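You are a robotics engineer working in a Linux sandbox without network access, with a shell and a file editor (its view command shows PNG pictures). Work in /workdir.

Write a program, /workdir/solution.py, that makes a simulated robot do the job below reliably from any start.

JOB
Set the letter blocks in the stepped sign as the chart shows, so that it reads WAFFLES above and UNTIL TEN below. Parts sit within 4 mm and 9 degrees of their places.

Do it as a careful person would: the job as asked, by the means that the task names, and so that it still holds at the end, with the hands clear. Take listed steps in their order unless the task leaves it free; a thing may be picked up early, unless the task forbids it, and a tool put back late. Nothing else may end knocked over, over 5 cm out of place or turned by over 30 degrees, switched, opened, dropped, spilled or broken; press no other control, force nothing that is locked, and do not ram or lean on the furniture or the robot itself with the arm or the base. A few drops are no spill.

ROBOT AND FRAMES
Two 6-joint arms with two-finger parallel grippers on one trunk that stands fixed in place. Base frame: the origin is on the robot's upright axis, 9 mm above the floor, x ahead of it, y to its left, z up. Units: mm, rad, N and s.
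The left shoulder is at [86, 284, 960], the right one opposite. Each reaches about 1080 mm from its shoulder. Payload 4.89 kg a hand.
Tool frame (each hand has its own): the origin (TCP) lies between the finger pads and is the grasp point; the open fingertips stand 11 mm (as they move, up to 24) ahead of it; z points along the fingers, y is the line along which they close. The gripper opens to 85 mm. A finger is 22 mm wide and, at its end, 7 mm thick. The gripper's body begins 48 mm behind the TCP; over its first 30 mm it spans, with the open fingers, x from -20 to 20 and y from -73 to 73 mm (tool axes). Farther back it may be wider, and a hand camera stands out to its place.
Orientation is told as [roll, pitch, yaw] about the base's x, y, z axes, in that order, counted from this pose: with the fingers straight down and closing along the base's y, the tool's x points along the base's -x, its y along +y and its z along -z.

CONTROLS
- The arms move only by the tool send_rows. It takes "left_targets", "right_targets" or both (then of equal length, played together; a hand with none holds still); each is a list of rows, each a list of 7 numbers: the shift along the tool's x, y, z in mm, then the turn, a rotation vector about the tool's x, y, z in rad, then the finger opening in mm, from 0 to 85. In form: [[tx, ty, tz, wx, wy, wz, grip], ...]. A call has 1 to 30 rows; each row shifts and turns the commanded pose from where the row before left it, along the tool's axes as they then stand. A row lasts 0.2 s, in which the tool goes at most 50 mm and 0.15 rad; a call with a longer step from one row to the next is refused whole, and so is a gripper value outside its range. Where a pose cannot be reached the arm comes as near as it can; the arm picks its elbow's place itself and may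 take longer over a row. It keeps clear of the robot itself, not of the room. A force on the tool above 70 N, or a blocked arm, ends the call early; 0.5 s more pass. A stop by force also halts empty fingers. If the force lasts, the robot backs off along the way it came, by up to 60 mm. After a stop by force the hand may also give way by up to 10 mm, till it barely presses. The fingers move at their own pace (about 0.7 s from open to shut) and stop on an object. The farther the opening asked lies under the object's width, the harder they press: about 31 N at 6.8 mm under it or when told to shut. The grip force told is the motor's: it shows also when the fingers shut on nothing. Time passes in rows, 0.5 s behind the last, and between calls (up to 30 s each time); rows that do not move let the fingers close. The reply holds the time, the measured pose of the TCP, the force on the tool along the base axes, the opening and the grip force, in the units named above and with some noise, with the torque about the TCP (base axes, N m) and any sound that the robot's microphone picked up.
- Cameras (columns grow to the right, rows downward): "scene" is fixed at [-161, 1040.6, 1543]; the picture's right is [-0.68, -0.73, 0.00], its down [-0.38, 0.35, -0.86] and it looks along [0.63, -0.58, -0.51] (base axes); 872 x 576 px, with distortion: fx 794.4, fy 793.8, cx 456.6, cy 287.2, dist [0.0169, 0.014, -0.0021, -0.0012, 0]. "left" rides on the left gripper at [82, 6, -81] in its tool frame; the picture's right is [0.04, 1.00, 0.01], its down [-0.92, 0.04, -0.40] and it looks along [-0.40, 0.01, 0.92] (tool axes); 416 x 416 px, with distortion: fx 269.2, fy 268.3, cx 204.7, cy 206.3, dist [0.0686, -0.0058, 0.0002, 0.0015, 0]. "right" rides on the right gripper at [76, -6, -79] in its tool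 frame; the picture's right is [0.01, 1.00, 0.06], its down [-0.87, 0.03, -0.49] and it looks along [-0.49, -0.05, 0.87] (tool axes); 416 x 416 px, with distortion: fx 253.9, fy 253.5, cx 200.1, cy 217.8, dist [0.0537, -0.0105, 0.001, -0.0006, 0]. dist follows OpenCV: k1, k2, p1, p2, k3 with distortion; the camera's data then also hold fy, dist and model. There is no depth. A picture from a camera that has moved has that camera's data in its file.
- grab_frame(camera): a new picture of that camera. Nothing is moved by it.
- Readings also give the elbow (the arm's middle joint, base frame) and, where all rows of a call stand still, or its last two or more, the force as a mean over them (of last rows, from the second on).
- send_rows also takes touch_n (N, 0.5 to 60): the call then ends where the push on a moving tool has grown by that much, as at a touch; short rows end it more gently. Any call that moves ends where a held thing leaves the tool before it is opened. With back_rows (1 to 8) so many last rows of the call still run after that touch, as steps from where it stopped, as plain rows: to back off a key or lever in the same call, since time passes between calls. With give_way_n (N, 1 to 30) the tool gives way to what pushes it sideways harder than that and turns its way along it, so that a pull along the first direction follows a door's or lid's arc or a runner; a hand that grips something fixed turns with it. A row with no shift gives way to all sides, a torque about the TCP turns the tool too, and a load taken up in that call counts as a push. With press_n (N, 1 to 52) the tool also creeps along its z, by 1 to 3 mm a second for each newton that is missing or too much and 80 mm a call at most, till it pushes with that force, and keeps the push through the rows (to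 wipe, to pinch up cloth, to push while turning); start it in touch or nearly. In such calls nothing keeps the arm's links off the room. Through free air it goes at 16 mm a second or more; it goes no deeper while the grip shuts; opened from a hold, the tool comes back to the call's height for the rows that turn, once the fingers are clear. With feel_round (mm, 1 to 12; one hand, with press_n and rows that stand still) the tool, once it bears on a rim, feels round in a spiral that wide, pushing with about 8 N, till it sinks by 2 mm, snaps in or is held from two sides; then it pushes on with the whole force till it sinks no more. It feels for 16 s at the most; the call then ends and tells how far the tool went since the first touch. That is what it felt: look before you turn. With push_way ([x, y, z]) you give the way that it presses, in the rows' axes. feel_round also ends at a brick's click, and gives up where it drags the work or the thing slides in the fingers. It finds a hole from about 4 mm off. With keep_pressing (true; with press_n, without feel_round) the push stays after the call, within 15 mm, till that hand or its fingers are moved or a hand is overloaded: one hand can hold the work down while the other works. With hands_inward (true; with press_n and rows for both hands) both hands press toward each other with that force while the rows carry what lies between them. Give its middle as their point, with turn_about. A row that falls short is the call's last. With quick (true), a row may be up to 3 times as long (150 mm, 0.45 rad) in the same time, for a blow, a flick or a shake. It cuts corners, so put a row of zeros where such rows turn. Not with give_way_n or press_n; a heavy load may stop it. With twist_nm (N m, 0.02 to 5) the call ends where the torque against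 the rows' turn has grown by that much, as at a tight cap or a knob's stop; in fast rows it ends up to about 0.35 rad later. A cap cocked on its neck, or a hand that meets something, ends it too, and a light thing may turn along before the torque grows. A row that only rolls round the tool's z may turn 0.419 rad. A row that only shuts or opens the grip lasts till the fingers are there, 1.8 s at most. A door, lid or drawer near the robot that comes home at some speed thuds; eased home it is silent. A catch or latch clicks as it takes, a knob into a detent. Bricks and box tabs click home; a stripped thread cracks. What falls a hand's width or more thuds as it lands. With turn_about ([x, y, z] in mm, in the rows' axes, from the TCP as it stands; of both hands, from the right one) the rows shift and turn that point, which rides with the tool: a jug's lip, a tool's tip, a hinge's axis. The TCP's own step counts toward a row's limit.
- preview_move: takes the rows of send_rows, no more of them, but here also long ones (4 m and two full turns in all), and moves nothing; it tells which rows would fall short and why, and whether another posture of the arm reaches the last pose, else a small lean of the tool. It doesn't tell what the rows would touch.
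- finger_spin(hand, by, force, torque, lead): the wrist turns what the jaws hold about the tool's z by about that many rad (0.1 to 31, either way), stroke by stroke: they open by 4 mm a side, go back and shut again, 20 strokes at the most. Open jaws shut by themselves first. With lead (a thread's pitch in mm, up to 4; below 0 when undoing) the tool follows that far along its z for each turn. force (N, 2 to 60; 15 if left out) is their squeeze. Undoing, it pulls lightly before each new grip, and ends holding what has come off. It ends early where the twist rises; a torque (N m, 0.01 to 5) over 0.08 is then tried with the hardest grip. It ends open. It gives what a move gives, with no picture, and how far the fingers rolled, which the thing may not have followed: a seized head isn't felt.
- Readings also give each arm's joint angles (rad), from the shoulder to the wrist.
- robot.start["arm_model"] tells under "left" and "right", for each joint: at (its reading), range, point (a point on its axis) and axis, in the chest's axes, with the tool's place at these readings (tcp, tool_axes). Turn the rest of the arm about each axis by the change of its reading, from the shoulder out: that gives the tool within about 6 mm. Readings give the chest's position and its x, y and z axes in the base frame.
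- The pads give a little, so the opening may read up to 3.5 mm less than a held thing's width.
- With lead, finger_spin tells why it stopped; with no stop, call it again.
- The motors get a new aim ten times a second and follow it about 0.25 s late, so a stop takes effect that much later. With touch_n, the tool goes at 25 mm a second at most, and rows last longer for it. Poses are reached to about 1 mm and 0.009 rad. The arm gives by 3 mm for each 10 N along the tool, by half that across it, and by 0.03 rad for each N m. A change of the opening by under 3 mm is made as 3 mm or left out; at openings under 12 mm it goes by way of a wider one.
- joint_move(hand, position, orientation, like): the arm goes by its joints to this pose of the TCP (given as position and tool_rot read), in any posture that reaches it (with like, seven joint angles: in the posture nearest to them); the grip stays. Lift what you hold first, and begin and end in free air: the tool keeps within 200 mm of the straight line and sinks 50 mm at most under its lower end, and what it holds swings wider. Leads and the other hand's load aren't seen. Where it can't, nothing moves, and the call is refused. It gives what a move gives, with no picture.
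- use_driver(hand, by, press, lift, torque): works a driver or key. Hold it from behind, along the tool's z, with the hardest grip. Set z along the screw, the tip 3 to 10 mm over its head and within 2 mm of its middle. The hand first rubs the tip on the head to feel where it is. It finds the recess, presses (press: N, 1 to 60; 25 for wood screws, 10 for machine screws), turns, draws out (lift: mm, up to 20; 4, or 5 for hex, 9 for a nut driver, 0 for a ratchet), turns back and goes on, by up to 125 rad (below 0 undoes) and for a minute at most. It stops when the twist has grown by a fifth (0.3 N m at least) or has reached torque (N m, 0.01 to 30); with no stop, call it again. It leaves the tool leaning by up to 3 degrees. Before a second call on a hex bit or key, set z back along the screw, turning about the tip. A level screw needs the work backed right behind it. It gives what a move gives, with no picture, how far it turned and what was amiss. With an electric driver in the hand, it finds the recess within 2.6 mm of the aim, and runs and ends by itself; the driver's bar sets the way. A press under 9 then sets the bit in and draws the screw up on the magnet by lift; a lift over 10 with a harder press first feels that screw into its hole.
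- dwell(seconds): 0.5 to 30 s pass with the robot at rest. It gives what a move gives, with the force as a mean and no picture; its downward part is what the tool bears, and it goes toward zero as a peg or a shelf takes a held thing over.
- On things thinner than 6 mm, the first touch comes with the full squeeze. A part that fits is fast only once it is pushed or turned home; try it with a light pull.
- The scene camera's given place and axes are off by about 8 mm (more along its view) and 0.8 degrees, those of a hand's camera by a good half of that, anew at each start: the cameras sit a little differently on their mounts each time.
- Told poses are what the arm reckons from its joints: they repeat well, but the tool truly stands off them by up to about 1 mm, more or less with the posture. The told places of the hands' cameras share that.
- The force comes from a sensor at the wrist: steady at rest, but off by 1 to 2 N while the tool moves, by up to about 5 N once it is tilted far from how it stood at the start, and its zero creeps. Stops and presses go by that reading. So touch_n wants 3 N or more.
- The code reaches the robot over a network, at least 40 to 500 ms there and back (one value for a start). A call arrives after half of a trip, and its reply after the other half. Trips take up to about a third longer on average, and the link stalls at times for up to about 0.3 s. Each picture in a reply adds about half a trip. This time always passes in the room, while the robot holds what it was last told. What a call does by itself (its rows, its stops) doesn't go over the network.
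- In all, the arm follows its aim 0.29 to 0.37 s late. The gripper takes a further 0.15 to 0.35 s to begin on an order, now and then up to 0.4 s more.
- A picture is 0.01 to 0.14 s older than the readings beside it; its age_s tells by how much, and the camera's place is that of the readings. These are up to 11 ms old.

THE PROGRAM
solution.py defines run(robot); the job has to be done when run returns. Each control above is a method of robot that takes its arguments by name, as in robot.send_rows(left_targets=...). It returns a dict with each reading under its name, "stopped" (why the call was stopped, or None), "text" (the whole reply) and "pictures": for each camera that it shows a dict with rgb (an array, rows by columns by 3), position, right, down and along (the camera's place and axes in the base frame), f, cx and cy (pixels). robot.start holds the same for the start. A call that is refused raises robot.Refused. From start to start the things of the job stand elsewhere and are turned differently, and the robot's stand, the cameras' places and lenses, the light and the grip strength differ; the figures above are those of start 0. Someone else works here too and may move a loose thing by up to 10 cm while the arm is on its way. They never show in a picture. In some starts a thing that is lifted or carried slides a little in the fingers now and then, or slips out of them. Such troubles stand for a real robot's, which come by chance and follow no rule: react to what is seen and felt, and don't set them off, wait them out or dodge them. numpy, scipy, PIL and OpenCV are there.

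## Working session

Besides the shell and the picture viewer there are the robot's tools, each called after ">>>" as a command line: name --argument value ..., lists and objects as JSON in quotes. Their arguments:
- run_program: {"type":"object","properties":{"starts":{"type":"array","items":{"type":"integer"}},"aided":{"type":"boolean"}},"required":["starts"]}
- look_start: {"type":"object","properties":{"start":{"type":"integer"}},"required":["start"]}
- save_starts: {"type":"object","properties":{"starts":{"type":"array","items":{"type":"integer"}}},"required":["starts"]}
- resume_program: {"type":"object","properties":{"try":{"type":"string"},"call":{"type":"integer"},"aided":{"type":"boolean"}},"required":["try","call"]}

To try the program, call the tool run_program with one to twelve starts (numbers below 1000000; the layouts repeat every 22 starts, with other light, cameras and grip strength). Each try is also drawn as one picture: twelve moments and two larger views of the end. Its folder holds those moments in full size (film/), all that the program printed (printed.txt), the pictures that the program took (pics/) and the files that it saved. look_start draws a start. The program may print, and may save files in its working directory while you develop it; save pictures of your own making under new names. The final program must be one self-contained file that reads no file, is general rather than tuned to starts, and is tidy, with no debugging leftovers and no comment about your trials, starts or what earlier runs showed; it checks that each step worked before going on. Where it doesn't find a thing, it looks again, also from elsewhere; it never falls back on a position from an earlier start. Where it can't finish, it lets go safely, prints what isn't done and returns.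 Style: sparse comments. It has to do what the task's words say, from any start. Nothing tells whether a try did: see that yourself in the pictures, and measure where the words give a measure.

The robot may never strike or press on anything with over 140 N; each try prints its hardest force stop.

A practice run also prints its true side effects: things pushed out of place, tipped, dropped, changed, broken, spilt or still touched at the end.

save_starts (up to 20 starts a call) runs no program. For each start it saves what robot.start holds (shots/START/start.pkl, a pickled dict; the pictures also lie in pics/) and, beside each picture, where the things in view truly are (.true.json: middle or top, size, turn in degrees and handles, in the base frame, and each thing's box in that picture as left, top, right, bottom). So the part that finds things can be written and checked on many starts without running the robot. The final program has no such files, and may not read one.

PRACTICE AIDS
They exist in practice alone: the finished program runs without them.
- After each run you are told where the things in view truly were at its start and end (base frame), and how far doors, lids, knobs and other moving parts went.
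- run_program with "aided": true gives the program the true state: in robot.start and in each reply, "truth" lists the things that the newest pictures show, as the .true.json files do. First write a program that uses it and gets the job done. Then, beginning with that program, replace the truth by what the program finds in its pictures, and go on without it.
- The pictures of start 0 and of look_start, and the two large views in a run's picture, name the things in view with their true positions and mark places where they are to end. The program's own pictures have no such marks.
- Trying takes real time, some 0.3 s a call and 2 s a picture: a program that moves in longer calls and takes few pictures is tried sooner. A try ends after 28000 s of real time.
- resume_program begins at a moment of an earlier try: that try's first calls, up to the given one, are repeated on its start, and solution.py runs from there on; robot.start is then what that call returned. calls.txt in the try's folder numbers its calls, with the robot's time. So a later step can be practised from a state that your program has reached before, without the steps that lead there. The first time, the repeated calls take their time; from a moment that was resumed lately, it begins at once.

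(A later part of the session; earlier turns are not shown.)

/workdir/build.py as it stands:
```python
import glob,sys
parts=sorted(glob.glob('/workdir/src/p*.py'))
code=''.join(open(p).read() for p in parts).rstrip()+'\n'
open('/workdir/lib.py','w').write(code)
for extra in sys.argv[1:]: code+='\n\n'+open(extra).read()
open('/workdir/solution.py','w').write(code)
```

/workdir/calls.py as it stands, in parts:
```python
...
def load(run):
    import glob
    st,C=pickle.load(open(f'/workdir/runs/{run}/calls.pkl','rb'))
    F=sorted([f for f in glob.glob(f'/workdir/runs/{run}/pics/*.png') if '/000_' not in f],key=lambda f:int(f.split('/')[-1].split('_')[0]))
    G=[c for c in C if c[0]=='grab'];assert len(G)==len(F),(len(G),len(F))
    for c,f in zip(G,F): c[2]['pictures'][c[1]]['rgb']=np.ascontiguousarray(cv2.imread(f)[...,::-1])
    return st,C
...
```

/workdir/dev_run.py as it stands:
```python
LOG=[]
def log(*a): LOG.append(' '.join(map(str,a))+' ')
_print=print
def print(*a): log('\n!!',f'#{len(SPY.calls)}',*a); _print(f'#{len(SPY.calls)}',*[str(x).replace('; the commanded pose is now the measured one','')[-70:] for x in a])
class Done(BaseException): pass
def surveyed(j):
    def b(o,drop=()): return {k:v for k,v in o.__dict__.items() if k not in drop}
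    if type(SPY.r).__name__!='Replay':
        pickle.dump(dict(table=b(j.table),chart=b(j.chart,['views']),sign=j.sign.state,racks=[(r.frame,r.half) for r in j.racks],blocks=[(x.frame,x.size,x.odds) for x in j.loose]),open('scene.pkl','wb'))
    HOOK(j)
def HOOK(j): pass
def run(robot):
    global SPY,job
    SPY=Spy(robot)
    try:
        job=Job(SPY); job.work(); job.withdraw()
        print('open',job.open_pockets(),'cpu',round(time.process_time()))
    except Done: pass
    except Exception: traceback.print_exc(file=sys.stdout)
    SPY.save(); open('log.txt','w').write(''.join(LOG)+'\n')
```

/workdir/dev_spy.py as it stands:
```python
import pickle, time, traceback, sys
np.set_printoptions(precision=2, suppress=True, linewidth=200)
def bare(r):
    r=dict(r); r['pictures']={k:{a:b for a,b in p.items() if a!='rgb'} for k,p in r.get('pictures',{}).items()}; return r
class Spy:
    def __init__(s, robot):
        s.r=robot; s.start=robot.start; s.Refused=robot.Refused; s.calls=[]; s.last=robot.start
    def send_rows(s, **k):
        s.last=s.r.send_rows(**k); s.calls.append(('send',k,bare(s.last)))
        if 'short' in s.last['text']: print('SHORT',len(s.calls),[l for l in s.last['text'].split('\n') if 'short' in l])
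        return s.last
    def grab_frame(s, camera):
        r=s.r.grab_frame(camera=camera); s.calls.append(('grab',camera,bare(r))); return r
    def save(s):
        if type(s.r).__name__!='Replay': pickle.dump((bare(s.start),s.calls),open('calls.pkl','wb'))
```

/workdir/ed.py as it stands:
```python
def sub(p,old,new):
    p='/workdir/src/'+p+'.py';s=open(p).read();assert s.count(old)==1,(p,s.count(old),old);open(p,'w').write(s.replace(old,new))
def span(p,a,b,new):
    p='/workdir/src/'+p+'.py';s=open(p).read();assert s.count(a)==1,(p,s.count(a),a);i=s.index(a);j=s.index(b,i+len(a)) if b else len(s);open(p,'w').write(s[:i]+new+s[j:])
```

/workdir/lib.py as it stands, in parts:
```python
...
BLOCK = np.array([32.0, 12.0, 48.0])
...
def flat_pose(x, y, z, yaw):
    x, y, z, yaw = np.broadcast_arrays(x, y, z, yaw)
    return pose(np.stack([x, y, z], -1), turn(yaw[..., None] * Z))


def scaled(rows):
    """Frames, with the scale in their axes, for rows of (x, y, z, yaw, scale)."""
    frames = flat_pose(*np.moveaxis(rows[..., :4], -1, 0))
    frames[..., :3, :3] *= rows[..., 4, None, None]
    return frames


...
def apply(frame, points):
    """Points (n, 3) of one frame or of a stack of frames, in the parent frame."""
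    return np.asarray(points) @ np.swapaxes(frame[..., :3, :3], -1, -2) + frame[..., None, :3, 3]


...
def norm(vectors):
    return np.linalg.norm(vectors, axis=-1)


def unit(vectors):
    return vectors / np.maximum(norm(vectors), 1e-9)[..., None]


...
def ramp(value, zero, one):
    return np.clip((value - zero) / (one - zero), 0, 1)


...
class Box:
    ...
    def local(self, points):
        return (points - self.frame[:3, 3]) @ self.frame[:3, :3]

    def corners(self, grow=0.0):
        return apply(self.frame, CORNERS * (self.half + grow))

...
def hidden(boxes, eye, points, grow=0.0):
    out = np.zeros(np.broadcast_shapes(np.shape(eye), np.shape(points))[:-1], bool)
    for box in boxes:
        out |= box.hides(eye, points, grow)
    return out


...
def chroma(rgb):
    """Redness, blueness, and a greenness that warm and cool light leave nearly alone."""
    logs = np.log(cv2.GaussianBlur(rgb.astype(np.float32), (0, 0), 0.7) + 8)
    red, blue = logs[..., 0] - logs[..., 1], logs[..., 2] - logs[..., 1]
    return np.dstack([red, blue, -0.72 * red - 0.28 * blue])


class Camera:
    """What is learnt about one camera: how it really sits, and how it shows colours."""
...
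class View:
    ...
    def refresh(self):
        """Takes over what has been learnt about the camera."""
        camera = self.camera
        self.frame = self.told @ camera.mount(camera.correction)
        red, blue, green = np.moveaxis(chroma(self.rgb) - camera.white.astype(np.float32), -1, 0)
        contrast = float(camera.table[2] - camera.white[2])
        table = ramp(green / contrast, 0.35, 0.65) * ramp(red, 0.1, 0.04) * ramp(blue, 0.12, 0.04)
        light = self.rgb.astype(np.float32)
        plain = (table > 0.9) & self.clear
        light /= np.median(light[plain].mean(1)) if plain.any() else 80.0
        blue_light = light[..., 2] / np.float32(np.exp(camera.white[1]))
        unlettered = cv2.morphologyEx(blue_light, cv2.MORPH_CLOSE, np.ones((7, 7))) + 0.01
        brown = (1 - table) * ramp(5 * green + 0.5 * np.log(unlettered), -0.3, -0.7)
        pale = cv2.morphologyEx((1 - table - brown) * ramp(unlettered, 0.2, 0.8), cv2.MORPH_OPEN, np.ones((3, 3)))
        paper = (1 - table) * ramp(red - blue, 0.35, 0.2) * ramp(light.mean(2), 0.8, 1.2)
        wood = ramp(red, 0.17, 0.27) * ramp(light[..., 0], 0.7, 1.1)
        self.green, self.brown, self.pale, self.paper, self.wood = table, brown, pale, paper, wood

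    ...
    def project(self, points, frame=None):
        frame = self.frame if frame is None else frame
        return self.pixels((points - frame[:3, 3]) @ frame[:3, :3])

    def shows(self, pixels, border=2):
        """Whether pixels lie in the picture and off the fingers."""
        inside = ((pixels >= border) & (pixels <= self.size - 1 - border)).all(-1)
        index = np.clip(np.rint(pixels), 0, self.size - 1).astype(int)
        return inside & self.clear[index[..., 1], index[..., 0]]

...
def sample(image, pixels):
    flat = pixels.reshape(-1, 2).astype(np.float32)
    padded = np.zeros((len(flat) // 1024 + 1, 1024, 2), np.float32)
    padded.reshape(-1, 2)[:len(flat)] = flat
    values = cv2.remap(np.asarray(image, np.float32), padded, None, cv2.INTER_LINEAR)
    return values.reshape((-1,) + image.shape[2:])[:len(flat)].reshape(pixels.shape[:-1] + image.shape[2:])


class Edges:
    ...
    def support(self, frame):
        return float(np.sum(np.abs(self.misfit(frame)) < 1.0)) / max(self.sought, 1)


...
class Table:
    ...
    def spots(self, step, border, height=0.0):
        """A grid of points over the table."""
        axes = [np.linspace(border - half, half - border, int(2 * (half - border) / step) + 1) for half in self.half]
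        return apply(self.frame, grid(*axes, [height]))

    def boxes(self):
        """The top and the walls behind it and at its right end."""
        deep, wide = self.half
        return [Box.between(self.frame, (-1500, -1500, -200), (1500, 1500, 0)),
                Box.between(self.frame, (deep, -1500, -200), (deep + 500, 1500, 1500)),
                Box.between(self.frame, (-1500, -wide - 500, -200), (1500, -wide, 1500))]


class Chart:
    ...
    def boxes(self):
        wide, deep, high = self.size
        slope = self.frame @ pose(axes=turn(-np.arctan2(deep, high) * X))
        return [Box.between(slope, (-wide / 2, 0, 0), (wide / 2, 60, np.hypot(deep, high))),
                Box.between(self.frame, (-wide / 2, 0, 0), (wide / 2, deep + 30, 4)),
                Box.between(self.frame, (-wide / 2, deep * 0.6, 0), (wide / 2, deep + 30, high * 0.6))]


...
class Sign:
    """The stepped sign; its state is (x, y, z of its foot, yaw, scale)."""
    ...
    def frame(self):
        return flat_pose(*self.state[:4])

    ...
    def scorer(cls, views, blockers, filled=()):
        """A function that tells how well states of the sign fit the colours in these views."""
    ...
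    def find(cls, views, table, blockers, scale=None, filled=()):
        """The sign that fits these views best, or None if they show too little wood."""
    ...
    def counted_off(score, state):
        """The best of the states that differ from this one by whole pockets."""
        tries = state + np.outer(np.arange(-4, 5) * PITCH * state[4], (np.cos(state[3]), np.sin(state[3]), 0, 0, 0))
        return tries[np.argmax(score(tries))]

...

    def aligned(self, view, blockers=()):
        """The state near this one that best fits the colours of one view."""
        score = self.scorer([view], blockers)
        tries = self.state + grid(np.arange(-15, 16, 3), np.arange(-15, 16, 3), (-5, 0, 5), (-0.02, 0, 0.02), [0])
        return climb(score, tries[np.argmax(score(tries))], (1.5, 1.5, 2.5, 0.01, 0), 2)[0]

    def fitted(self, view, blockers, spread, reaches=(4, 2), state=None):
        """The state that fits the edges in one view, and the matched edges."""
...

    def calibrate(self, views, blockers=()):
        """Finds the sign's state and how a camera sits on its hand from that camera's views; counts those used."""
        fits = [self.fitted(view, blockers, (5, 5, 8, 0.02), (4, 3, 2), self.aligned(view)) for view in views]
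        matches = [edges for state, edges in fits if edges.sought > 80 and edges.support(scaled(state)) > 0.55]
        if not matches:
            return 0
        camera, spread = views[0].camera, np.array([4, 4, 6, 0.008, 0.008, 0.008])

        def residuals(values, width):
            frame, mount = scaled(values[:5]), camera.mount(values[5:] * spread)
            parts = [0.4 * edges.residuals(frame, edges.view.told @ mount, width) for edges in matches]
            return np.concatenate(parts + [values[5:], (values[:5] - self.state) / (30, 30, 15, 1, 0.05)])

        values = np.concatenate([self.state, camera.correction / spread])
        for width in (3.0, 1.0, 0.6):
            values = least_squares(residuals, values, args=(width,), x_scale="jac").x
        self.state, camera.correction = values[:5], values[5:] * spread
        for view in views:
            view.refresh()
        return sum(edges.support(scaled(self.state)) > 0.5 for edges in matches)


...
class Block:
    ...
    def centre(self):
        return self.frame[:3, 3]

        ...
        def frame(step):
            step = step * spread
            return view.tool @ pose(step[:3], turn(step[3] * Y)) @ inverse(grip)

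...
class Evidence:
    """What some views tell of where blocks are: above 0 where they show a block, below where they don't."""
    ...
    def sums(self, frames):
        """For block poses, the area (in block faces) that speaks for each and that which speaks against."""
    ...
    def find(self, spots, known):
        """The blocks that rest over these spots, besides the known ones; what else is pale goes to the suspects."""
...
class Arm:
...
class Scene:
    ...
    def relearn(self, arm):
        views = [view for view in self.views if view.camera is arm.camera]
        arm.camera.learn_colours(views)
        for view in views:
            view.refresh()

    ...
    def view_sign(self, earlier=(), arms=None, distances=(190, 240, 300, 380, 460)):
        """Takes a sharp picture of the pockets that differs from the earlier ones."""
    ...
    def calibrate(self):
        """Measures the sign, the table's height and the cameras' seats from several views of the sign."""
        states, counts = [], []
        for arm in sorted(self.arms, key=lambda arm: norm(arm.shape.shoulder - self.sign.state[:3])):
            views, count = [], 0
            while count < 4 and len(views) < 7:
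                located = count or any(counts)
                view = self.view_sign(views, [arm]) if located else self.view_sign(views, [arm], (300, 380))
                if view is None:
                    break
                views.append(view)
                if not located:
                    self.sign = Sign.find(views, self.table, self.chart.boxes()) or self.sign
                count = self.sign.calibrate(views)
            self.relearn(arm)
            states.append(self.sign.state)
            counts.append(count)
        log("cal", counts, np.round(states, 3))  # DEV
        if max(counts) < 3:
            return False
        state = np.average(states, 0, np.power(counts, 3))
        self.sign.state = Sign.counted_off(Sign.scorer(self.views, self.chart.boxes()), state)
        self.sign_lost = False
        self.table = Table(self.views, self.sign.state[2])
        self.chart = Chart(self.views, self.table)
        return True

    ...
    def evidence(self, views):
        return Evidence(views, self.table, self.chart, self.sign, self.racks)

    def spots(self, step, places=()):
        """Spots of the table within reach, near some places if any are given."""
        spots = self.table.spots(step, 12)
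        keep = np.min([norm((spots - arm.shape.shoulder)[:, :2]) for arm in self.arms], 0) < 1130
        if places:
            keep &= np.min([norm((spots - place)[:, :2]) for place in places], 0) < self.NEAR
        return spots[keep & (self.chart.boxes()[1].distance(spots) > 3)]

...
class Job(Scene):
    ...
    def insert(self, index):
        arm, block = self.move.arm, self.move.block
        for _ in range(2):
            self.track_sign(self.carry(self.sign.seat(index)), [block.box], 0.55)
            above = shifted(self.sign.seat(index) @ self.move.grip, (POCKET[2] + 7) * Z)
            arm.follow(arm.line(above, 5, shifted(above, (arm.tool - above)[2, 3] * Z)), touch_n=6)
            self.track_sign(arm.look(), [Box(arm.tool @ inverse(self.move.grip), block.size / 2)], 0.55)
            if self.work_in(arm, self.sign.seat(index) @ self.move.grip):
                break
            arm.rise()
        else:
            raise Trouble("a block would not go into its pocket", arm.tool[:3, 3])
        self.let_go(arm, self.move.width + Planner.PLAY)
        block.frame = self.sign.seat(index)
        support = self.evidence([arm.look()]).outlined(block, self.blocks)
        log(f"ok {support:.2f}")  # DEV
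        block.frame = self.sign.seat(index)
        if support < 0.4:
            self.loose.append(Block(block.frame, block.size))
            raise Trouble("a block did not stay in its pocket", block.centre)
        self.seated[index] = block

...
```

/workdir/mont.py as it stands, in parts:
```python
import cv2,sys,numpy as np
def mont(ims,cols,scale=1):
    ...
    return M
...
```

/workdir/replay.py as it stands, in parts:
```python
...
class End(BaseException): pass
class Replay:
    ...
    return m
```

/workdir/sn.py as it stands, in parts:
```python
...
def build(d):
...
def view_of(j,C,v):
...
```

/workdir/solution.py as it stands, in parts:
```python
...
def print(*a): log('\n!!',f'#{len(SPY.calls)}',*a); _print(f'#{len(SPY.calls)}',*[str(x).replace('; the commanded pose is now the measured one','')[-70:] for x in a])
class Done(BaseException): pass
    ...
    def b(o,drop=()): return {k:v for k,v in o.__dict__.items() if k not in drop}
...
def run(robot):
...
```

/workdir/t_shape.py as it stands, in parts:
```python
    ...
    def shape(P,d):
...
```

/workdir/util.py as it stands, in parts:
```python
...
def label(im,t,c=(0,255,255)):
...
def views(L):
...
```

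```bash
cd /workdir && python3 - <<'E'
from ed import *
span('p4_sign','    def calibrate(self',None,'''    def calibrate(self, views):
        """Finds the sign's state and how the cameras sit on their hands, and returns the views that agree."""
        fits = [self.fitted(view, (), (5, 5, 8, 0.02), (4, 3, 2), self.aligned(view)) for view in views]
        matches = [edges for state, edges in fits if edges.sought > 80 and edges.support(scaled(state)) > 0.55]
        cameras = list(dict.fromkeys(edges.view.camera for edges in matches))
        spread = np.array([4, 4, 5, 0.008, 0.008, 0.008])

        def residuals(values, width):
            mounts = dict(zip(cameras, map(Camera.mount, values[5:].reshape(-1, 6) * spread)))
            parts = [0.4 * edges.residuals(scaled(values[:5]), edges.view.told @ mounts[edges.view.camera], width)
                     for edges in matches]
            return np.concatenate(parts + [values[5:], (values[:5] - self.state) / (30, 30, 15, 1, 0.05)])

        values = np.concatenate([self.state] + [camera.correction / spread for camera in cameras])
        for width in (3.0, 1.0, 0.6):
            values = least_squares(residuals, values, args=(width,), x_scale="jac").x
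        self.state = values[:5]
        for camera, correction in zip(cameras, values[5:].reshape(-1, 6) * spread):
            camera.correction = correction
        for view in views:
            view.refresh()
        return [edges.view for edges in matches if edges.support(scaled(self.state)) > 0.5]


''')
sub('p4_sign','''    def aligned(self, view, blockers=()):''','''    def aligned(self, view):''')
sub('p4_sign','''self.scorer([view], blockers)''','''self.scorer([view], ())''')
span('p7_job','        states, counts = [], []','        self.sign_lost = False','''        views, good = [], []
        for arm in sorted(self.arms, key=lambda arm: norm(arm.shape.shoulder - self.sign.state[:3])):
            own = []
            while sum(view in good for view in own) < 5 and len(own) < 8:
                distances = (400, 460) if len(own) == 2 else (190, 240, 300) if good else (300, 380)
                view = self.view_sign(own, [arm], distances) or self.view_sign(own, [arm])
                if view is None:
                    break
                own.append(view)
                views.append(view)
                if not good:
                    self.sign = Sign.find(own, self.table, self.chart.boxes()) or self.sign
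                good = self.sign.calibrate(views)
            self.relearn(arm)
        log("cal", len(good), len(views), self.sign.state * [1, 1, 1, 1, 100])  # DEV
        if len(good) < 3:
            return False
        self.sign.state = Sign.counted_off(Sign.scorer(self.views, self.chart.boxes()), self.sign.state)
''')
sub('p8_set','block.size / 2)], 0.55)','block.size / 2)], 0.3)')
E
python3 build.py dev_spy.py dev_run.py; head -3 runs/021_start135/log.txt | sed 's/\] \[[-0-9. ]*\] \[/] [/g' | cut -c1-900; cat t_surv.py | head -30; python3 calls.py 021_start135 31 75 q
```

```text
cal [4, 4] [[860.64 282.2  732.43   5.08   0.94]
 [859.73 281.96 732.68   5.09   0.94]] suspects [[843.0, -121.0, 752.0], [852.0, -58.0, 761.0], [857.0, -134.0, 752.0], [710.0, 209.0, 769.0], [727.0, 349.0, 758.0], [1009.0, 524.0, 767.0], [883.0, 631.0, 762.0], [726.0, -148.0, 759.0], [924.0, -100.0, 756.0], [624.0, 406.0, 763.0], [879.0, -134.0, 746.0], [904.0, -88.0, 760.0], [937.0, -114.0, 746.0], [713.0, 613.0, 750.0], [725.0, 364.0, 764.0], [848.0, -82.0, 740.0], [727.0, 596.0, 749.0], [902.0, -135.0, 747.0], [743.0, 615.0, 751.0], [871.0, -100.0, 765.0], [1027.0, 526.0, 769.0], [782.0, -10.0, 741.0], [805.0, 1.0, 740.0], [714.0, 634.0, 741.0], [724.0, 214.0, 773.0], [790.0, -34.0, 745.0], [695.0, 615.0, 740.0], [702.0, 199.0, 772.0], [893.0, 643.0, 769.0], [862.0, -69.0, 740.0], [726.0, -134.0, 771.0], [922.0, -81.0, 754.0], [827.0, 13.0, 744.0], [708.0, 593.0, 744.0]] 6 askew [710. 209. 769.] [] askew [727. 349. 758.] [0.66 0.  
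#118 N8 r c4.4 w30 t15 tw0.0 [741.  72.] see 0.7 0.02 0.85 held [-0.39 -0.26  0.14] -0.005 0.66 cov 0 down 0.1 see 0.4 0.00 0.85 
from scene import *
import sys,os
def alltruth(run,upto=None):
    st,C=pickle.load(open(f'runs/{run}/calls.pkl','rb'));th={}
    for r in [st]+[c[2] for c in C[:upto]]:
        for t in r.get('truth') or []:
            if 'centre' in t: th[(t['name'],tuple(np.round(np.array(t['centre'])/3)))]=t
    return list(th.values())
if __name__=='__main__':
  for d in sorted(glob.glob(f'runs/{sys.argv[1]}_*')):
    run=d[5:]
    if not os.path.exists(d+'/scene.pkl'): print(run,'no scene');continue
    S=pickle.load(open(d+'/scene.pkl','rb'));T=alltruth(run,70);n=int(run.split('start')[1])
    pickle.dump(S,open(f'scenes/{n}.pkl','wb'))
    sg=[t for t in T if t['name']=='stepped sign'][0];out=[];worst=0;B=[]
    for f,s,o in S['blocks']: b=Block(f,s);b.odds=o;B.append(b)
    left=list(B)
    for t in T:
        if 'block' not in t['name']: continue
        b=min(B,key=lambda b:norm(b.centre-t['centre']));e=norm(b.centre-t['centre'])
        if e>10: out.append(f"MISS {t['name'][7]}{t['centre']}");continue
        if b in left: left.remove(b)
        worst=max(worst,e)
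        if b.letter!=t['name'][7].upper(): out.append(f"{b.letter}={t['name'][7]}{t['centre']}y{t['yaw']} lead{b.lead:.1f}")
    ch=[t for t in T if 'chart' in t['name']]
    print(n,'sign',(S['sign'][:2]-sg['centre'][:2]).round(1),'tab',(S['table']['half']*2).round(),round(np.degrees(S['table']['yaw'])),'racks',len(S['racks']),f'err {worst:.1f}',*out,[(b.letter,b.centre.round().tolist()) for b in left])
```

View /workdir/tmp/m.png

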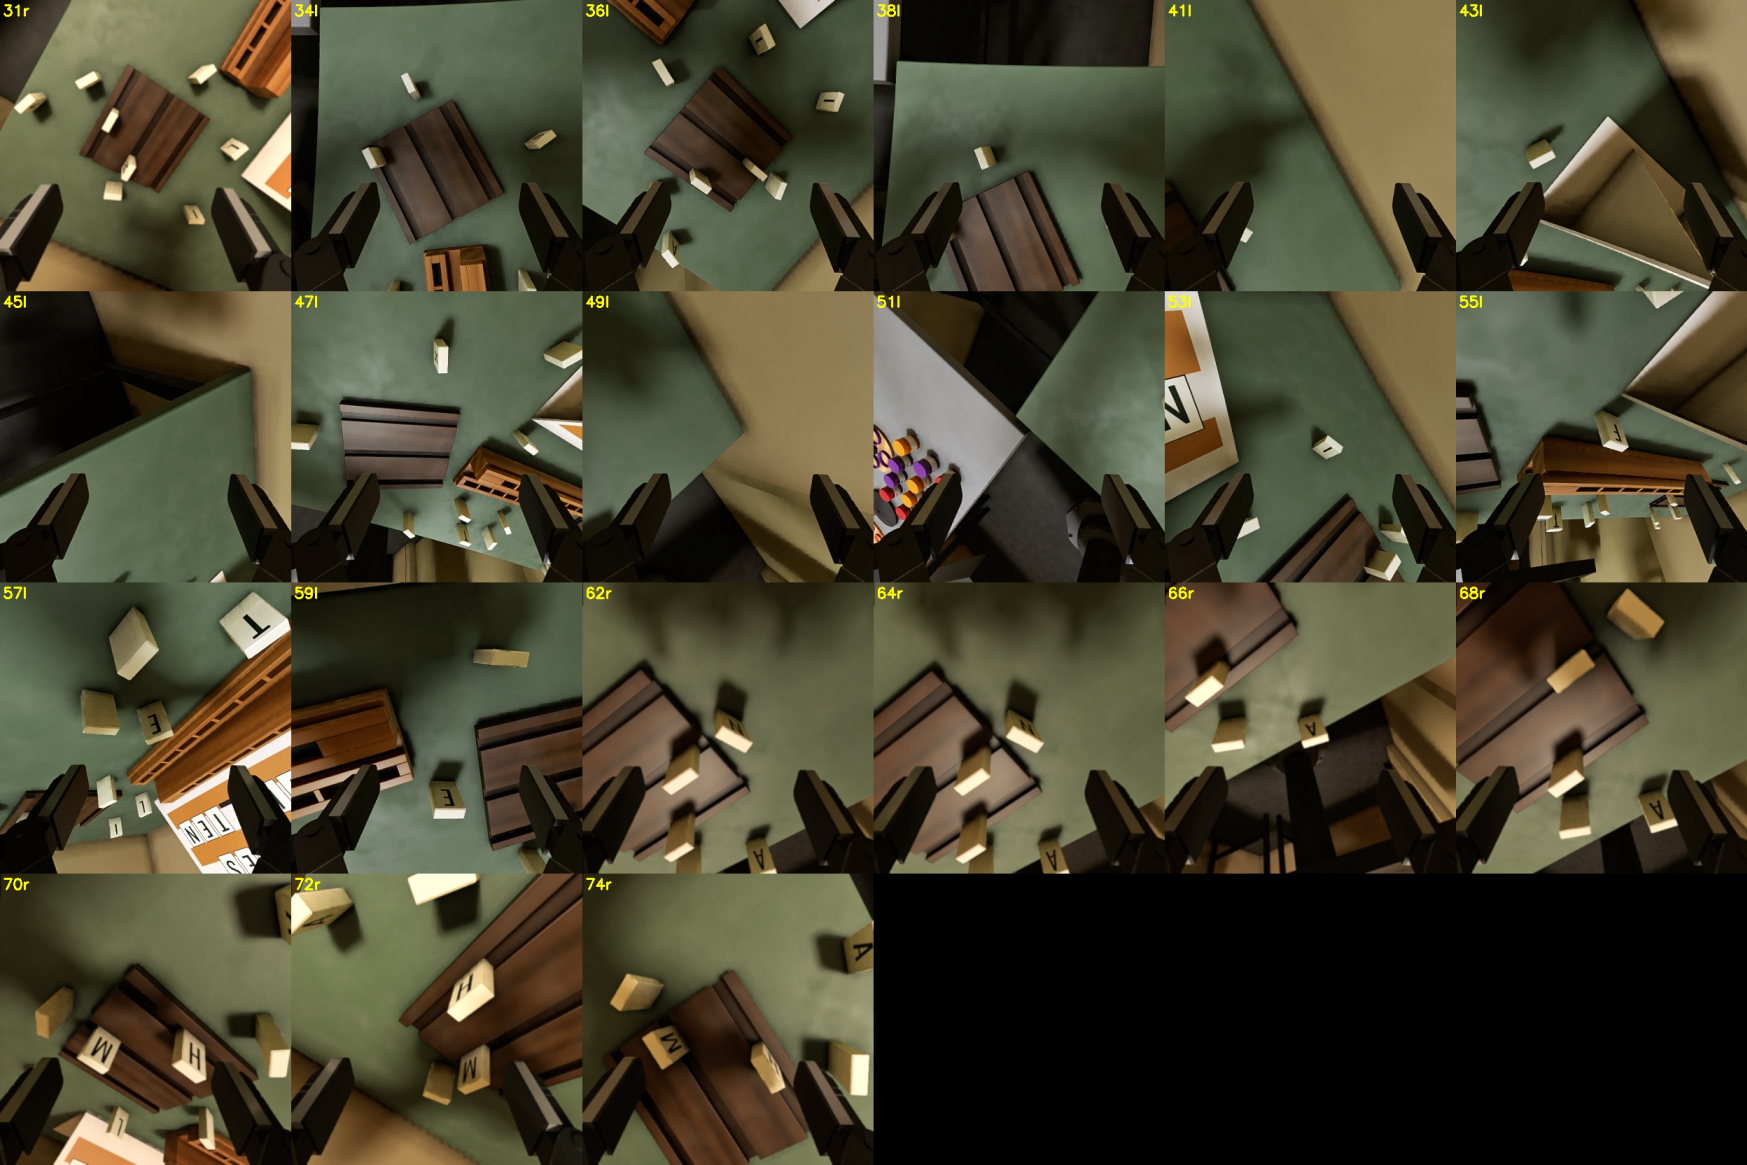

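```bash
cd /workdir && grep -c "def calibrate(self, views):" lib.py && cat > sv.py <<'E'
"""stores the state at the end of the first survey: python3 sv.py RUN..."""
from replay import *
import importlib.util,os
def dump(run):
    spec=importlib.util.spec_from_file_location('sol',f'/workdir/runs/{run}/solution.py');m=importlib.util.module_from_spec(spec);spec.loader.exec_module(m)
    rp=Replay(run,200);m._print=lambda *a:None
    ol=m.Arm.look
    def look(s):
        v=ol(s);v.call=rp.i-1;v.gap=s.gap;v.name=s.name;return v
    m.Arm.look=look;oe=m.Job.evidence;N=[]
    def ev(j,views): N.append(len(views));return oe(j,views)
    m.Job.evidence=ev
    def hook(j):
        d=dict(i=rp.i,cams={a.name:(a.camera.correction.copy(),a.camera.table,a.camera.white) for a in j.arms},table=(j.table.frame,j.table.half,j.table.height,j.table.yaw),chart=(j.chart.frame,j.chart.size),
            sign=j.sign.state.copy(),racks=[(r.frame,r.half) for r in j.racks],loose=[(b.frame.copy(),b.size,b.letter) for b in j.loose],seated={},views=[(v.call,v.name,v.tool,v.gap) for v in j.views],N=N)
        th={}
        for r in [rp.start]+[c[2] for c in rp.C[:rp.i]]:
            for t in r.get('truth') or []:
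                if 'centre' in t: th[(t['name'],tuple(np.round(np.array(t['centre'])/3)))]=t
        d['truth']=list(th.values());d['C']={v.call:rp.C[v.call] for v in j.views}
        pickle.dump(d,open(f'/workdir/runs/{run}/sv.pkl','wb'));raise End('ok')
    m.HOOK=hook;os.chdir('/workdir/tmp')
    try: m.run(rp)
    except End as e: print(run,e,end='; ')
    os.chdir('/workdir')
if __name__=='__main__':
    for r in sys.argv[1:]: dump(r)
E
ls runs/02*/calls.pkl runs/019*/calls.pkl runs/016*/calls.pkl runs/015_start11[267]/calls.pkl | cut -d/ -f2 | xargs -P2 -n3 python3 sv.py 2>&1 | tail -3
cat > t_map.py <<'E'
from sn import *
np.set_printoptions(precision=2)
def survey(run):
    d=pickle.load(open(f'/workdir/runs/{run}/sv.pkl','rb'));j=build(d);j.views=[view_of(j,d['C'],v) for v in d['views']];return j,d
def maps(v): return (np.dstack([v.pale,v.pale+v.green*.7,v.pale+v.brown*.6]).clip(0,1)*255).astype(np.uint8)
if __name__=='__main__':
    j,d=survey(sys.argv[1]);ims=[];print(d['N'],{k:(c[1],c[2]) for k,c in d['cams'].items()})
    for v,w in zip(j.views,d['views']):
        if str(w[0]+1) in sys.argv[2:]: ims+=[label(v.rgb[...,::-1],f'{w[0]+1}{w[1][0]}'),maps(v)]
    cv2.imwrite('tmp/m.png',mont(ims,4,0.9))
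E
python3 t_map.py 021_start135 31 36 57 59 62 70
```

```text
1
015_start112 ok; 015_start116 ok; 015_start117 ok; 016_start113 ok; 016_start115 ok; 016_start124 ok; 019_start125 ok; 020_start123 ok; 020_start125 ok; 020_start126 ok; 020_start127 ok; 020_start128 ok; 020_start129 ok; 020_start130 ok; 020_start131 ok; 021_start132 ok; 021_start134 ok; 021_start135 ok; 021_start136 ok; 021_start139 ok; 021_start145 ok; [25, 31, 4, 4, 4, 4, 4, 4] {'left': (array([-0.13, -0.24,  0.16], dtype=float32), array([ 0.02, -0.02, -0.01], dtype=float32)), 'right': (array([-0.03, -0.35,  0.12], dtype=float32), array([ 0.11, -0.15, -0.03], dtype=float32))}
```

View /workdir/tmp/m.png

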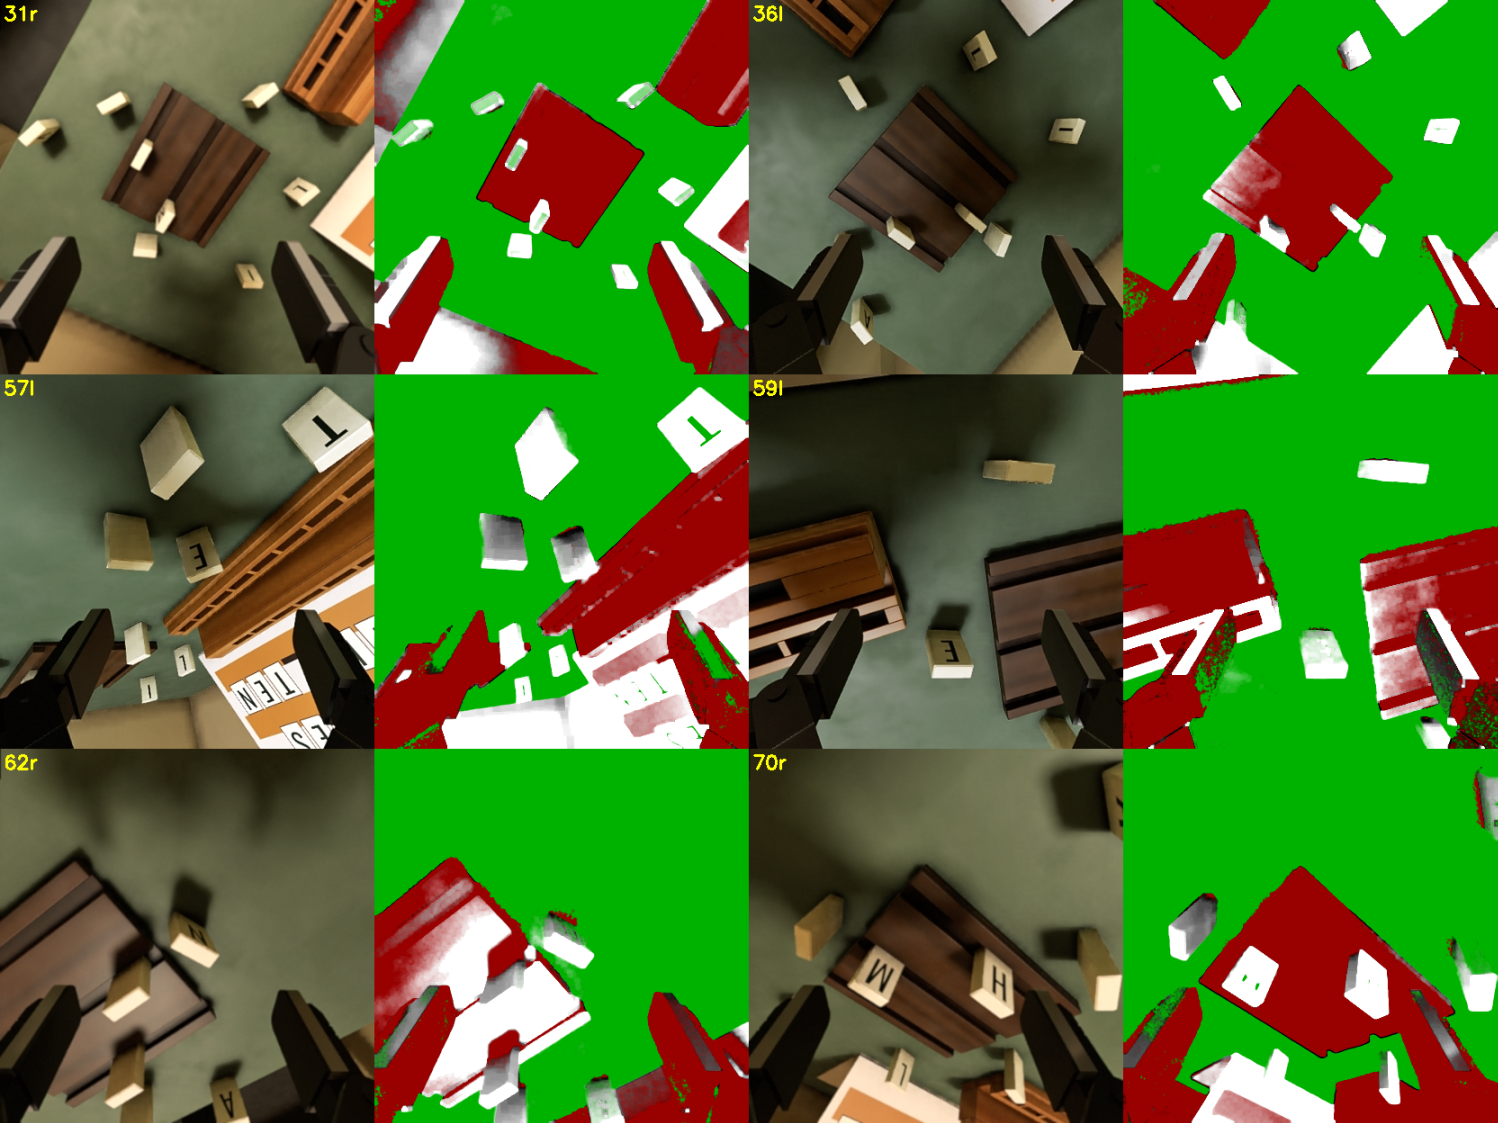

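```bash
cd /workdir && cat > t_det.py <<'E'
from t_map import *
def one(run):
    j,d=survey(run);T=[t for t in d['truth'] if 'block' in t['name']];out=[]
    ev=j.evidence(j.views[:d['N'][0]]);F=np.array([flat_pose(*t['centre'],np.radians(t['yaw'])) for t in T if t['tilt']<5])
    pc=np.array([ev.sums(f[None])[:,0] for f in F]);ratio=pc[:,1]/pc[:,0]
    for n in d['N'][0],len(j.views):
        ev=j.evidence(j.views[:n]);B=ev.find(j.table.spots(5,12),[])
        miss=[t['name'][7] for t in T if min(norm(b.centre-t['centre']) for b in B)>5];false=[b.centre.round().astype(int).tolist() for b in B if min(norm(b.centre-t['centre']) for t in T)>5]
        out.append(f"miss {''.join(miss)} false {false} susp {len(ev.suspects)}")
    return f"{run[-3:]} ratio {np.sort(ratio)[-2:]} pro {pc[:,0].min():.1f} "+' | '.join(out)
if __name__=='__main__':
    from multiprocessing import Pool
    cv2.setNumThreads(1)
    R=[f.split('/')[1] for f in sorted(glob.glob('runs/*/sv.pkl'))];R=[r for r in R if len(sys.argv)<2 or r[-3:] in sys.argv]
    for l in Pool(2).imap(one,R): print(l)
E
python3 - <<'E'
from ed import *
sub('p2_view','''        light /= np.median(light[plain].mean(1)) if plain.any() else 80.0
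''','''        table *= ramp(light.max(2), 235, 205)
        light /= np.median(light[plain].mean(1)) if plain.any() else 80.0
''')
E
python3 build.py dev_spy.py dev_run.py; time OMP_NUM_THREADS=1 python3 t_det.py
```

```text
112 ratio [0.14 0.15] pro 1.2 miss  false [[730, 413, 762], [725, -307, 762], [816, -311, 762]] susp 2 | miss  false [[729, 413, 762]] susp 9
116 ratio [0.18 0.2 ] pro 0.7 miss  false [[737, -207, 771], [804, -271, 771], [808, 490, 771]] susp 1 | miss  false [[804, -270, 771], [737, -207, 771], [808, 489, 771]] susp 2
117 ratio [0.4  0.59] pro 0.9 miss  false [[745, 527, 769], [732, -175, 769]] susp 17 | miss fe false [[732, -175, 769], [802, -233, 769], [746, 527, 769]] susp 11
113 ratio [0.25 0.37] pro 1.2 miss  false [[647, 546, 760], [821, -78, 760], [902, -114, 760]] susp 1 | miss  false [[647, 546, 760], [902, -114, 760], [821, -79, 760]] susp 14
115 ratio [0.28 0.32] pro 0.7 miss  false [[773, 246, 766], [690, -397, 766]] susp 17 | miss  false [[773, 246, 766], [690, -397, 766]] susp 8
124 ratio [0.42 0.53] pro 0.7 miss t false [[847, -269, 768], [639, 428, 768], [754, -274, 768]] susp 1 | miss t false [[847, -269, 768], [754, -274, 768], [639, 428, 768]] susp 2
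125 ratio [0.31 0.31] pro 1.1 miss  false [[882, -98, 769], [799, -70, 769], [654, 628, 769]] susp 1 | miss  false [[654, 628, 769], [882, -98, 769], [799, -70, 769]] susp 1
123 ratio [0.33 0.38] pro 0.8 miss  false [[796, -187, 761], [797, 505, 761], [856, -257, 761]] susp 15 | miss  false [[797, 505, 761], [856, -257, 761], [796, -187, 761]] susp 28
125 ratio [0.36 0.4 ] pro 0.9 miss  false [[654, 628, 769], [882, -98, 769], [799, -70, 769]] susp 1 | miss  false [[799, -70, 769], [654, 628, 769], [882, -98, 769]] susp 1
126 ratio [0.16 0.26] pro 1.1 miss  false [] susp 0 | miss  false [] susp 0
127 ratio [0.28 0.34] pro 0.7 miss  false [[742, -370, 760], [749, 362, 760], [707, -290, 760]] susp 16 | miss  false [[742, -370, 760], [749, 362, 760], [707, -290, 760]] susp 10
128 ratio [0.19 0.22] pro 0.9 miss  false [[824, -129, 772], [805, -39, 772], [610, 565, 772]] susp 12 | miss  false [[610, 565, 772], [805, -39, 772], [824, -129, 772]] susp 7
129 ratio [0.15 0.16] pro 1.0 miss  false [[823, -249, 772], [754, -195, 772], [711, 465, 772]] susp 30 | miss  false [[709, 463, 772], [824, -249, 772], [754, -195, 772]] susp 23
130 ratio [0.34 0.41] pro 1.2 miss  false [[785, -127, 761], [667, 532, 761], [860, -171, 761]] susp 2 | miss  false [[785, -127, 761], [667, 532, 761], [860, -171, 761]] susp 1
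131 ratio [0.54 0.57] pro 0.8 miss l false [[767, -137, 773], [615, 535, 773], [851, -162, 773]] susp 3 | miss  false [[767, -137, 773], [615, 535, 773], [852, -162, 773]] susp 0
132 ratio [0.2  0.25] pro 0.7 miss  false [[773, -96, 760], [845, -143, 760], [596, 543, 760]] susp 0 | miss  false [[773, -96, 760], [845, -143, 760], [596, 544, 760]] susp 0
134 ratio [0.59 0.59] pro 0.9 miss nnh false [[810, 178, 757]] susp 4 | miss uemh false [] susp 9
135 ratio [1.15 1.42] pro 0.8 miss nfsl false [] susp 15 | miss nfsltau false [] susp 26
136 ratio [0.26 0.33] pro 1.1 miss fe false [[866, 157, 764], [774, 173, 764], [405, 725, 764]] susp 2 | miss  false [[866, 157, 764], [774, 173, 764], [405, 725, 764]] susp 0
139 ratio [0.51 0.52] pro 1.0 miss  false [[746, 525, 771], [733, -176, 771], [802, -234, 771]] susp 19 | miss  false [[746, 526, 771], [802, -234, 771], [732, -176, 771]] susp 21
145 ratio [0.29 0.48] pro 0.8 miss  false [[796, -186, 762], [797, 504, 762], [857, -257, 762]] susp 18 | miss  false [[857, -256, 762], [797, 504, 762], [796, -186, 762]] susp 26
real	4m19.535s
user	8m23.394s
sys	0m5.112s
```

```bash
cd /workdir && cat > t_bad.py <<'E'
from t_map import *
ims=[]
for run in [f.split('/')[1] for f in sorted(glob.glob('runs/*/sv.pkl')) if f[-10:-7] in sys.argv]:
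    j,d=survey(run);T=[t for t in d['truth'] if 'block' in t['name'] and t['tilt']<5];F=np.array([flat_pose(*t['centre'],np.radians(t['yaw'])) for t in T])
    S=np.array([[e.sums(f[None])[:,0] for f in F] for e in (j.evidence([v]) for v in j.views)]);ratio=S[...,1].sum(0)/S[...,0].sum(0)
    for b in np.argsort(-ratio)[:3 if run[-3:]=='135' else 1]:
        for k in np.argsort(-S[:,b,1])[:5]:
            v=j.views[k];c=v.project(F[b,:3,3]);h=int(260*40/norm(v.eye-F[b,:3,3]))+4;M=np.array([[75/h,0,75-c[0]*75/h],[0,75/h,75-c[1]*75/h]])
            a,m=(cv2.warpAffine(np.ascontiguousarray(x),M,(150,150)) for x in (v.rgb[...,::-1],maps(v)))
            p=v.project(Box(F[b],BLOCK*j.sign.scale/2).corners())@M[:,:2].T+M[:,2];cv2.polylines(m,[cv2.convexHull(p.astype(np.int32))],True,(255,0,0))
            ims+=[label(a,f"{run[-3:]}{T[b]['name'][7]} {d['views'][k][0]+1}{d['views'][k][1][0]}"),m]
cv2.imwrite('tmp/m.png',mont(ims,10,1))
E
python3 t_bad.py 135 117 131 134 139 124
```

```text
(no output)
```

View /workdir/tmp/m.png

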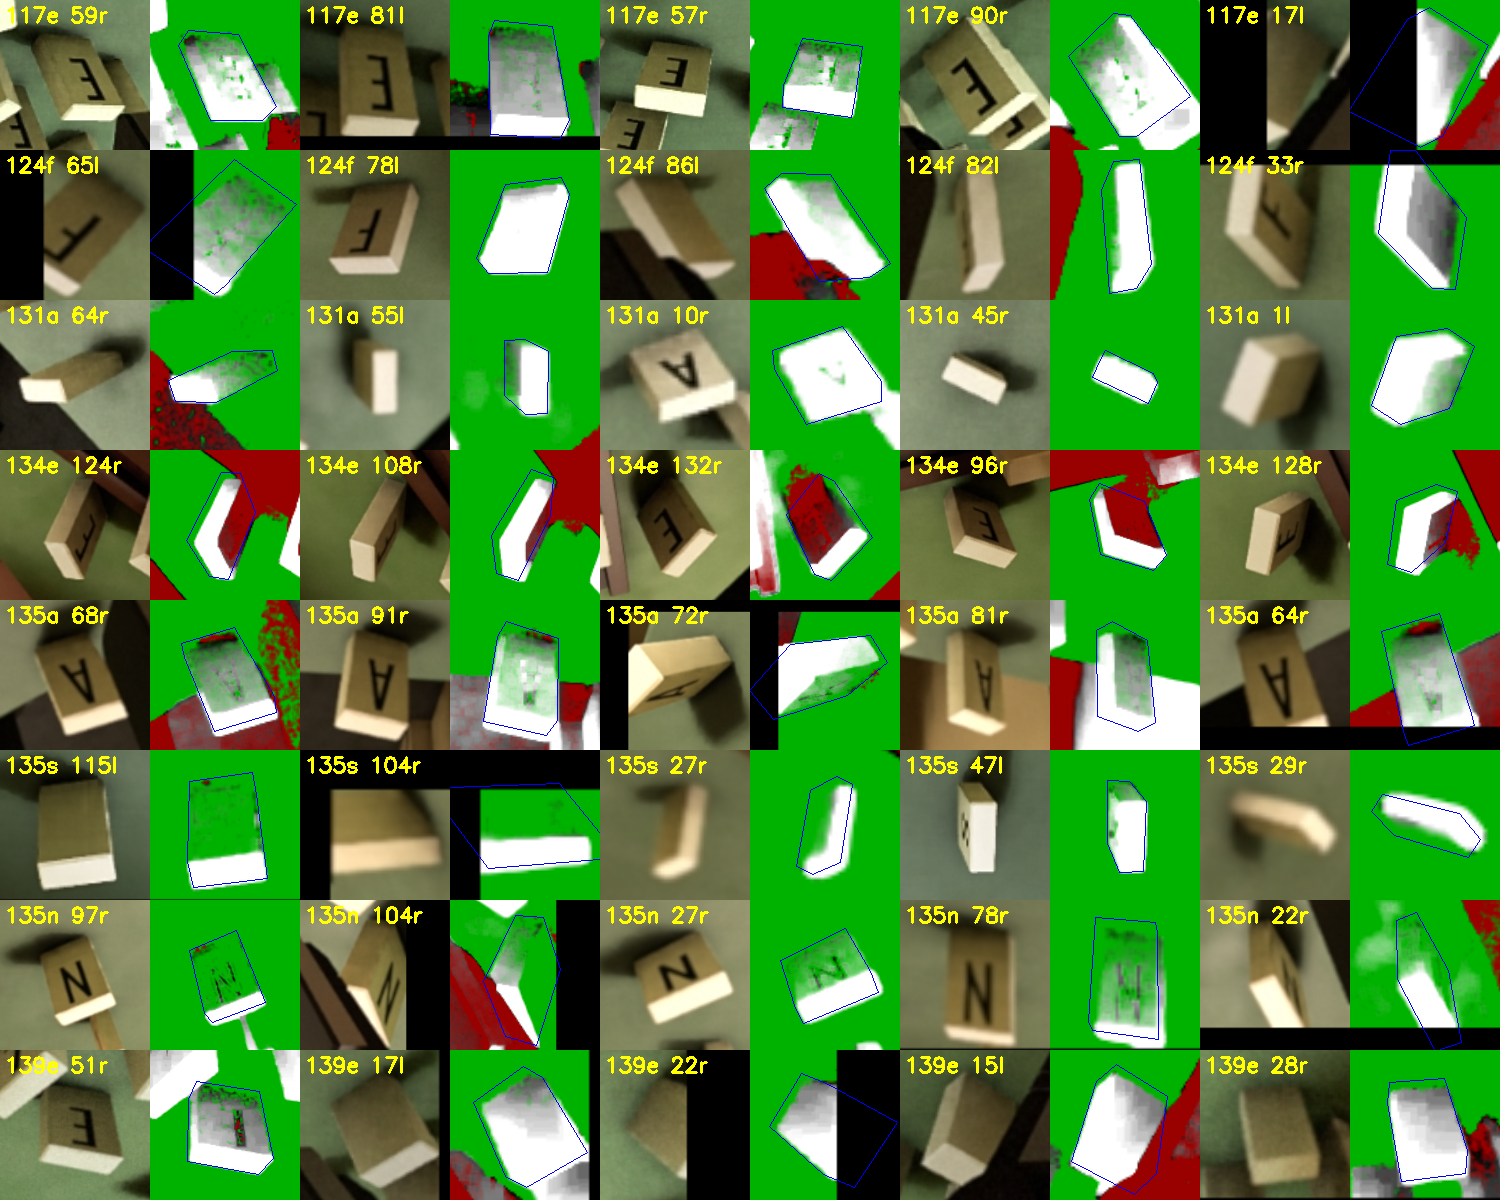

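```bash
cd /workdir && cat > t_pix.py <<'E'
from t_map import *
rng=np.random.default_rng(0);D=[]
for ri,f in enumerate(sorted(glob.glob('runs/*/sv.pkl'))):
    j,d=survey(f.split('/')[1]);size=BLOCK*j.sign.scale
    B=[Box(flat_pose(*t['centre'],np.radians(t['yaw'])),size/2) for t in d['truth'] if 'block' in t['name'] and t['tilt']<5]
    others=j.chart.boxes()+j.sign.boxes()+j.racks
    for v,w in zip(j.views[6:],d['views'][6:]):
        ch=chroma(v.rgb);L=v.rgb.astype(np.float32).mean(2);ref=np.median(L[(v.green>.9)&v.clear]);cam=v.camera
        sp=j.table.spots(15,20);sp=sp[(norm(sp-v.eye)<420)&v.shows(v.project(sp),4)];sp=sp[~hidden(others+B+[b.box for b in j.loose],v.eye,sp,10)];S=[(0,sp)]
        for b in B:
            P=Evidence.POINTS*np.where(Evidence.NORMALS>0,1,0.75)*size/2;n=Evidence.NORMALS*np.sign(Evidence.POINTS)
            k=((unit(b.local(v.eye)-P)*n).sum(1)>.3)&(Evidence.NORMALS[:,1]>0);p=apply(b.frame,P[k]);p=p[(norm(p-v.eye)<350)&v.shows(v.project(p),4)];S.append((1,p[~hidden(others,v.eye,p,4)]))
        for lab,p in S:
            px=v.project(p);D.append(np.column_stack([np.full(len(p),lab),np.full(len(p),2*ri+(w[1]=='right')),sample(ch,px),sample(L,px)/ref,sample(v.green,px),sample(v.brown,px),np.tile(np.r_[cam.table,cam.white],(len(p),1))]))
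np.save('tmp/pix.npy',np.vstack(D))
E
python3 t_pix.py; cat > t_x.py <<'E'
from util import *
D=np.load('tmp/pix.npy');ims=[]
for c in [34,35,32,33,28,29,10,11,4,5,38,39,0,1,18,19,20,21]:
    E=D[D[:,1]==c];im=np.full((300,250,3),255,np.uint8)
    P=lambda r,b:(int(110+r*280),int(30-b*300))
    for lab,col in((0,(0,150,0)),(1,(0,0,255))):
        for e in E[E[:,0]==lab]: cv2.circle(im,P(e[2],e[3]),0,col if lab or e[5]>.7 else (255,120,0))
    cv2.circle(im,P(*E[0,8:10]),4,(0,0,0),2);cv2.circle(im,P(*E[0,11:13]),4,(255,0,255),2);ims.append(im)
cv2.imwrite('tmp/m.png',mont(ims,6,1));print(len(D),D[:,0].mean())
E
python3 t_x.py
```

```text
144068 0.09294222172862815
```

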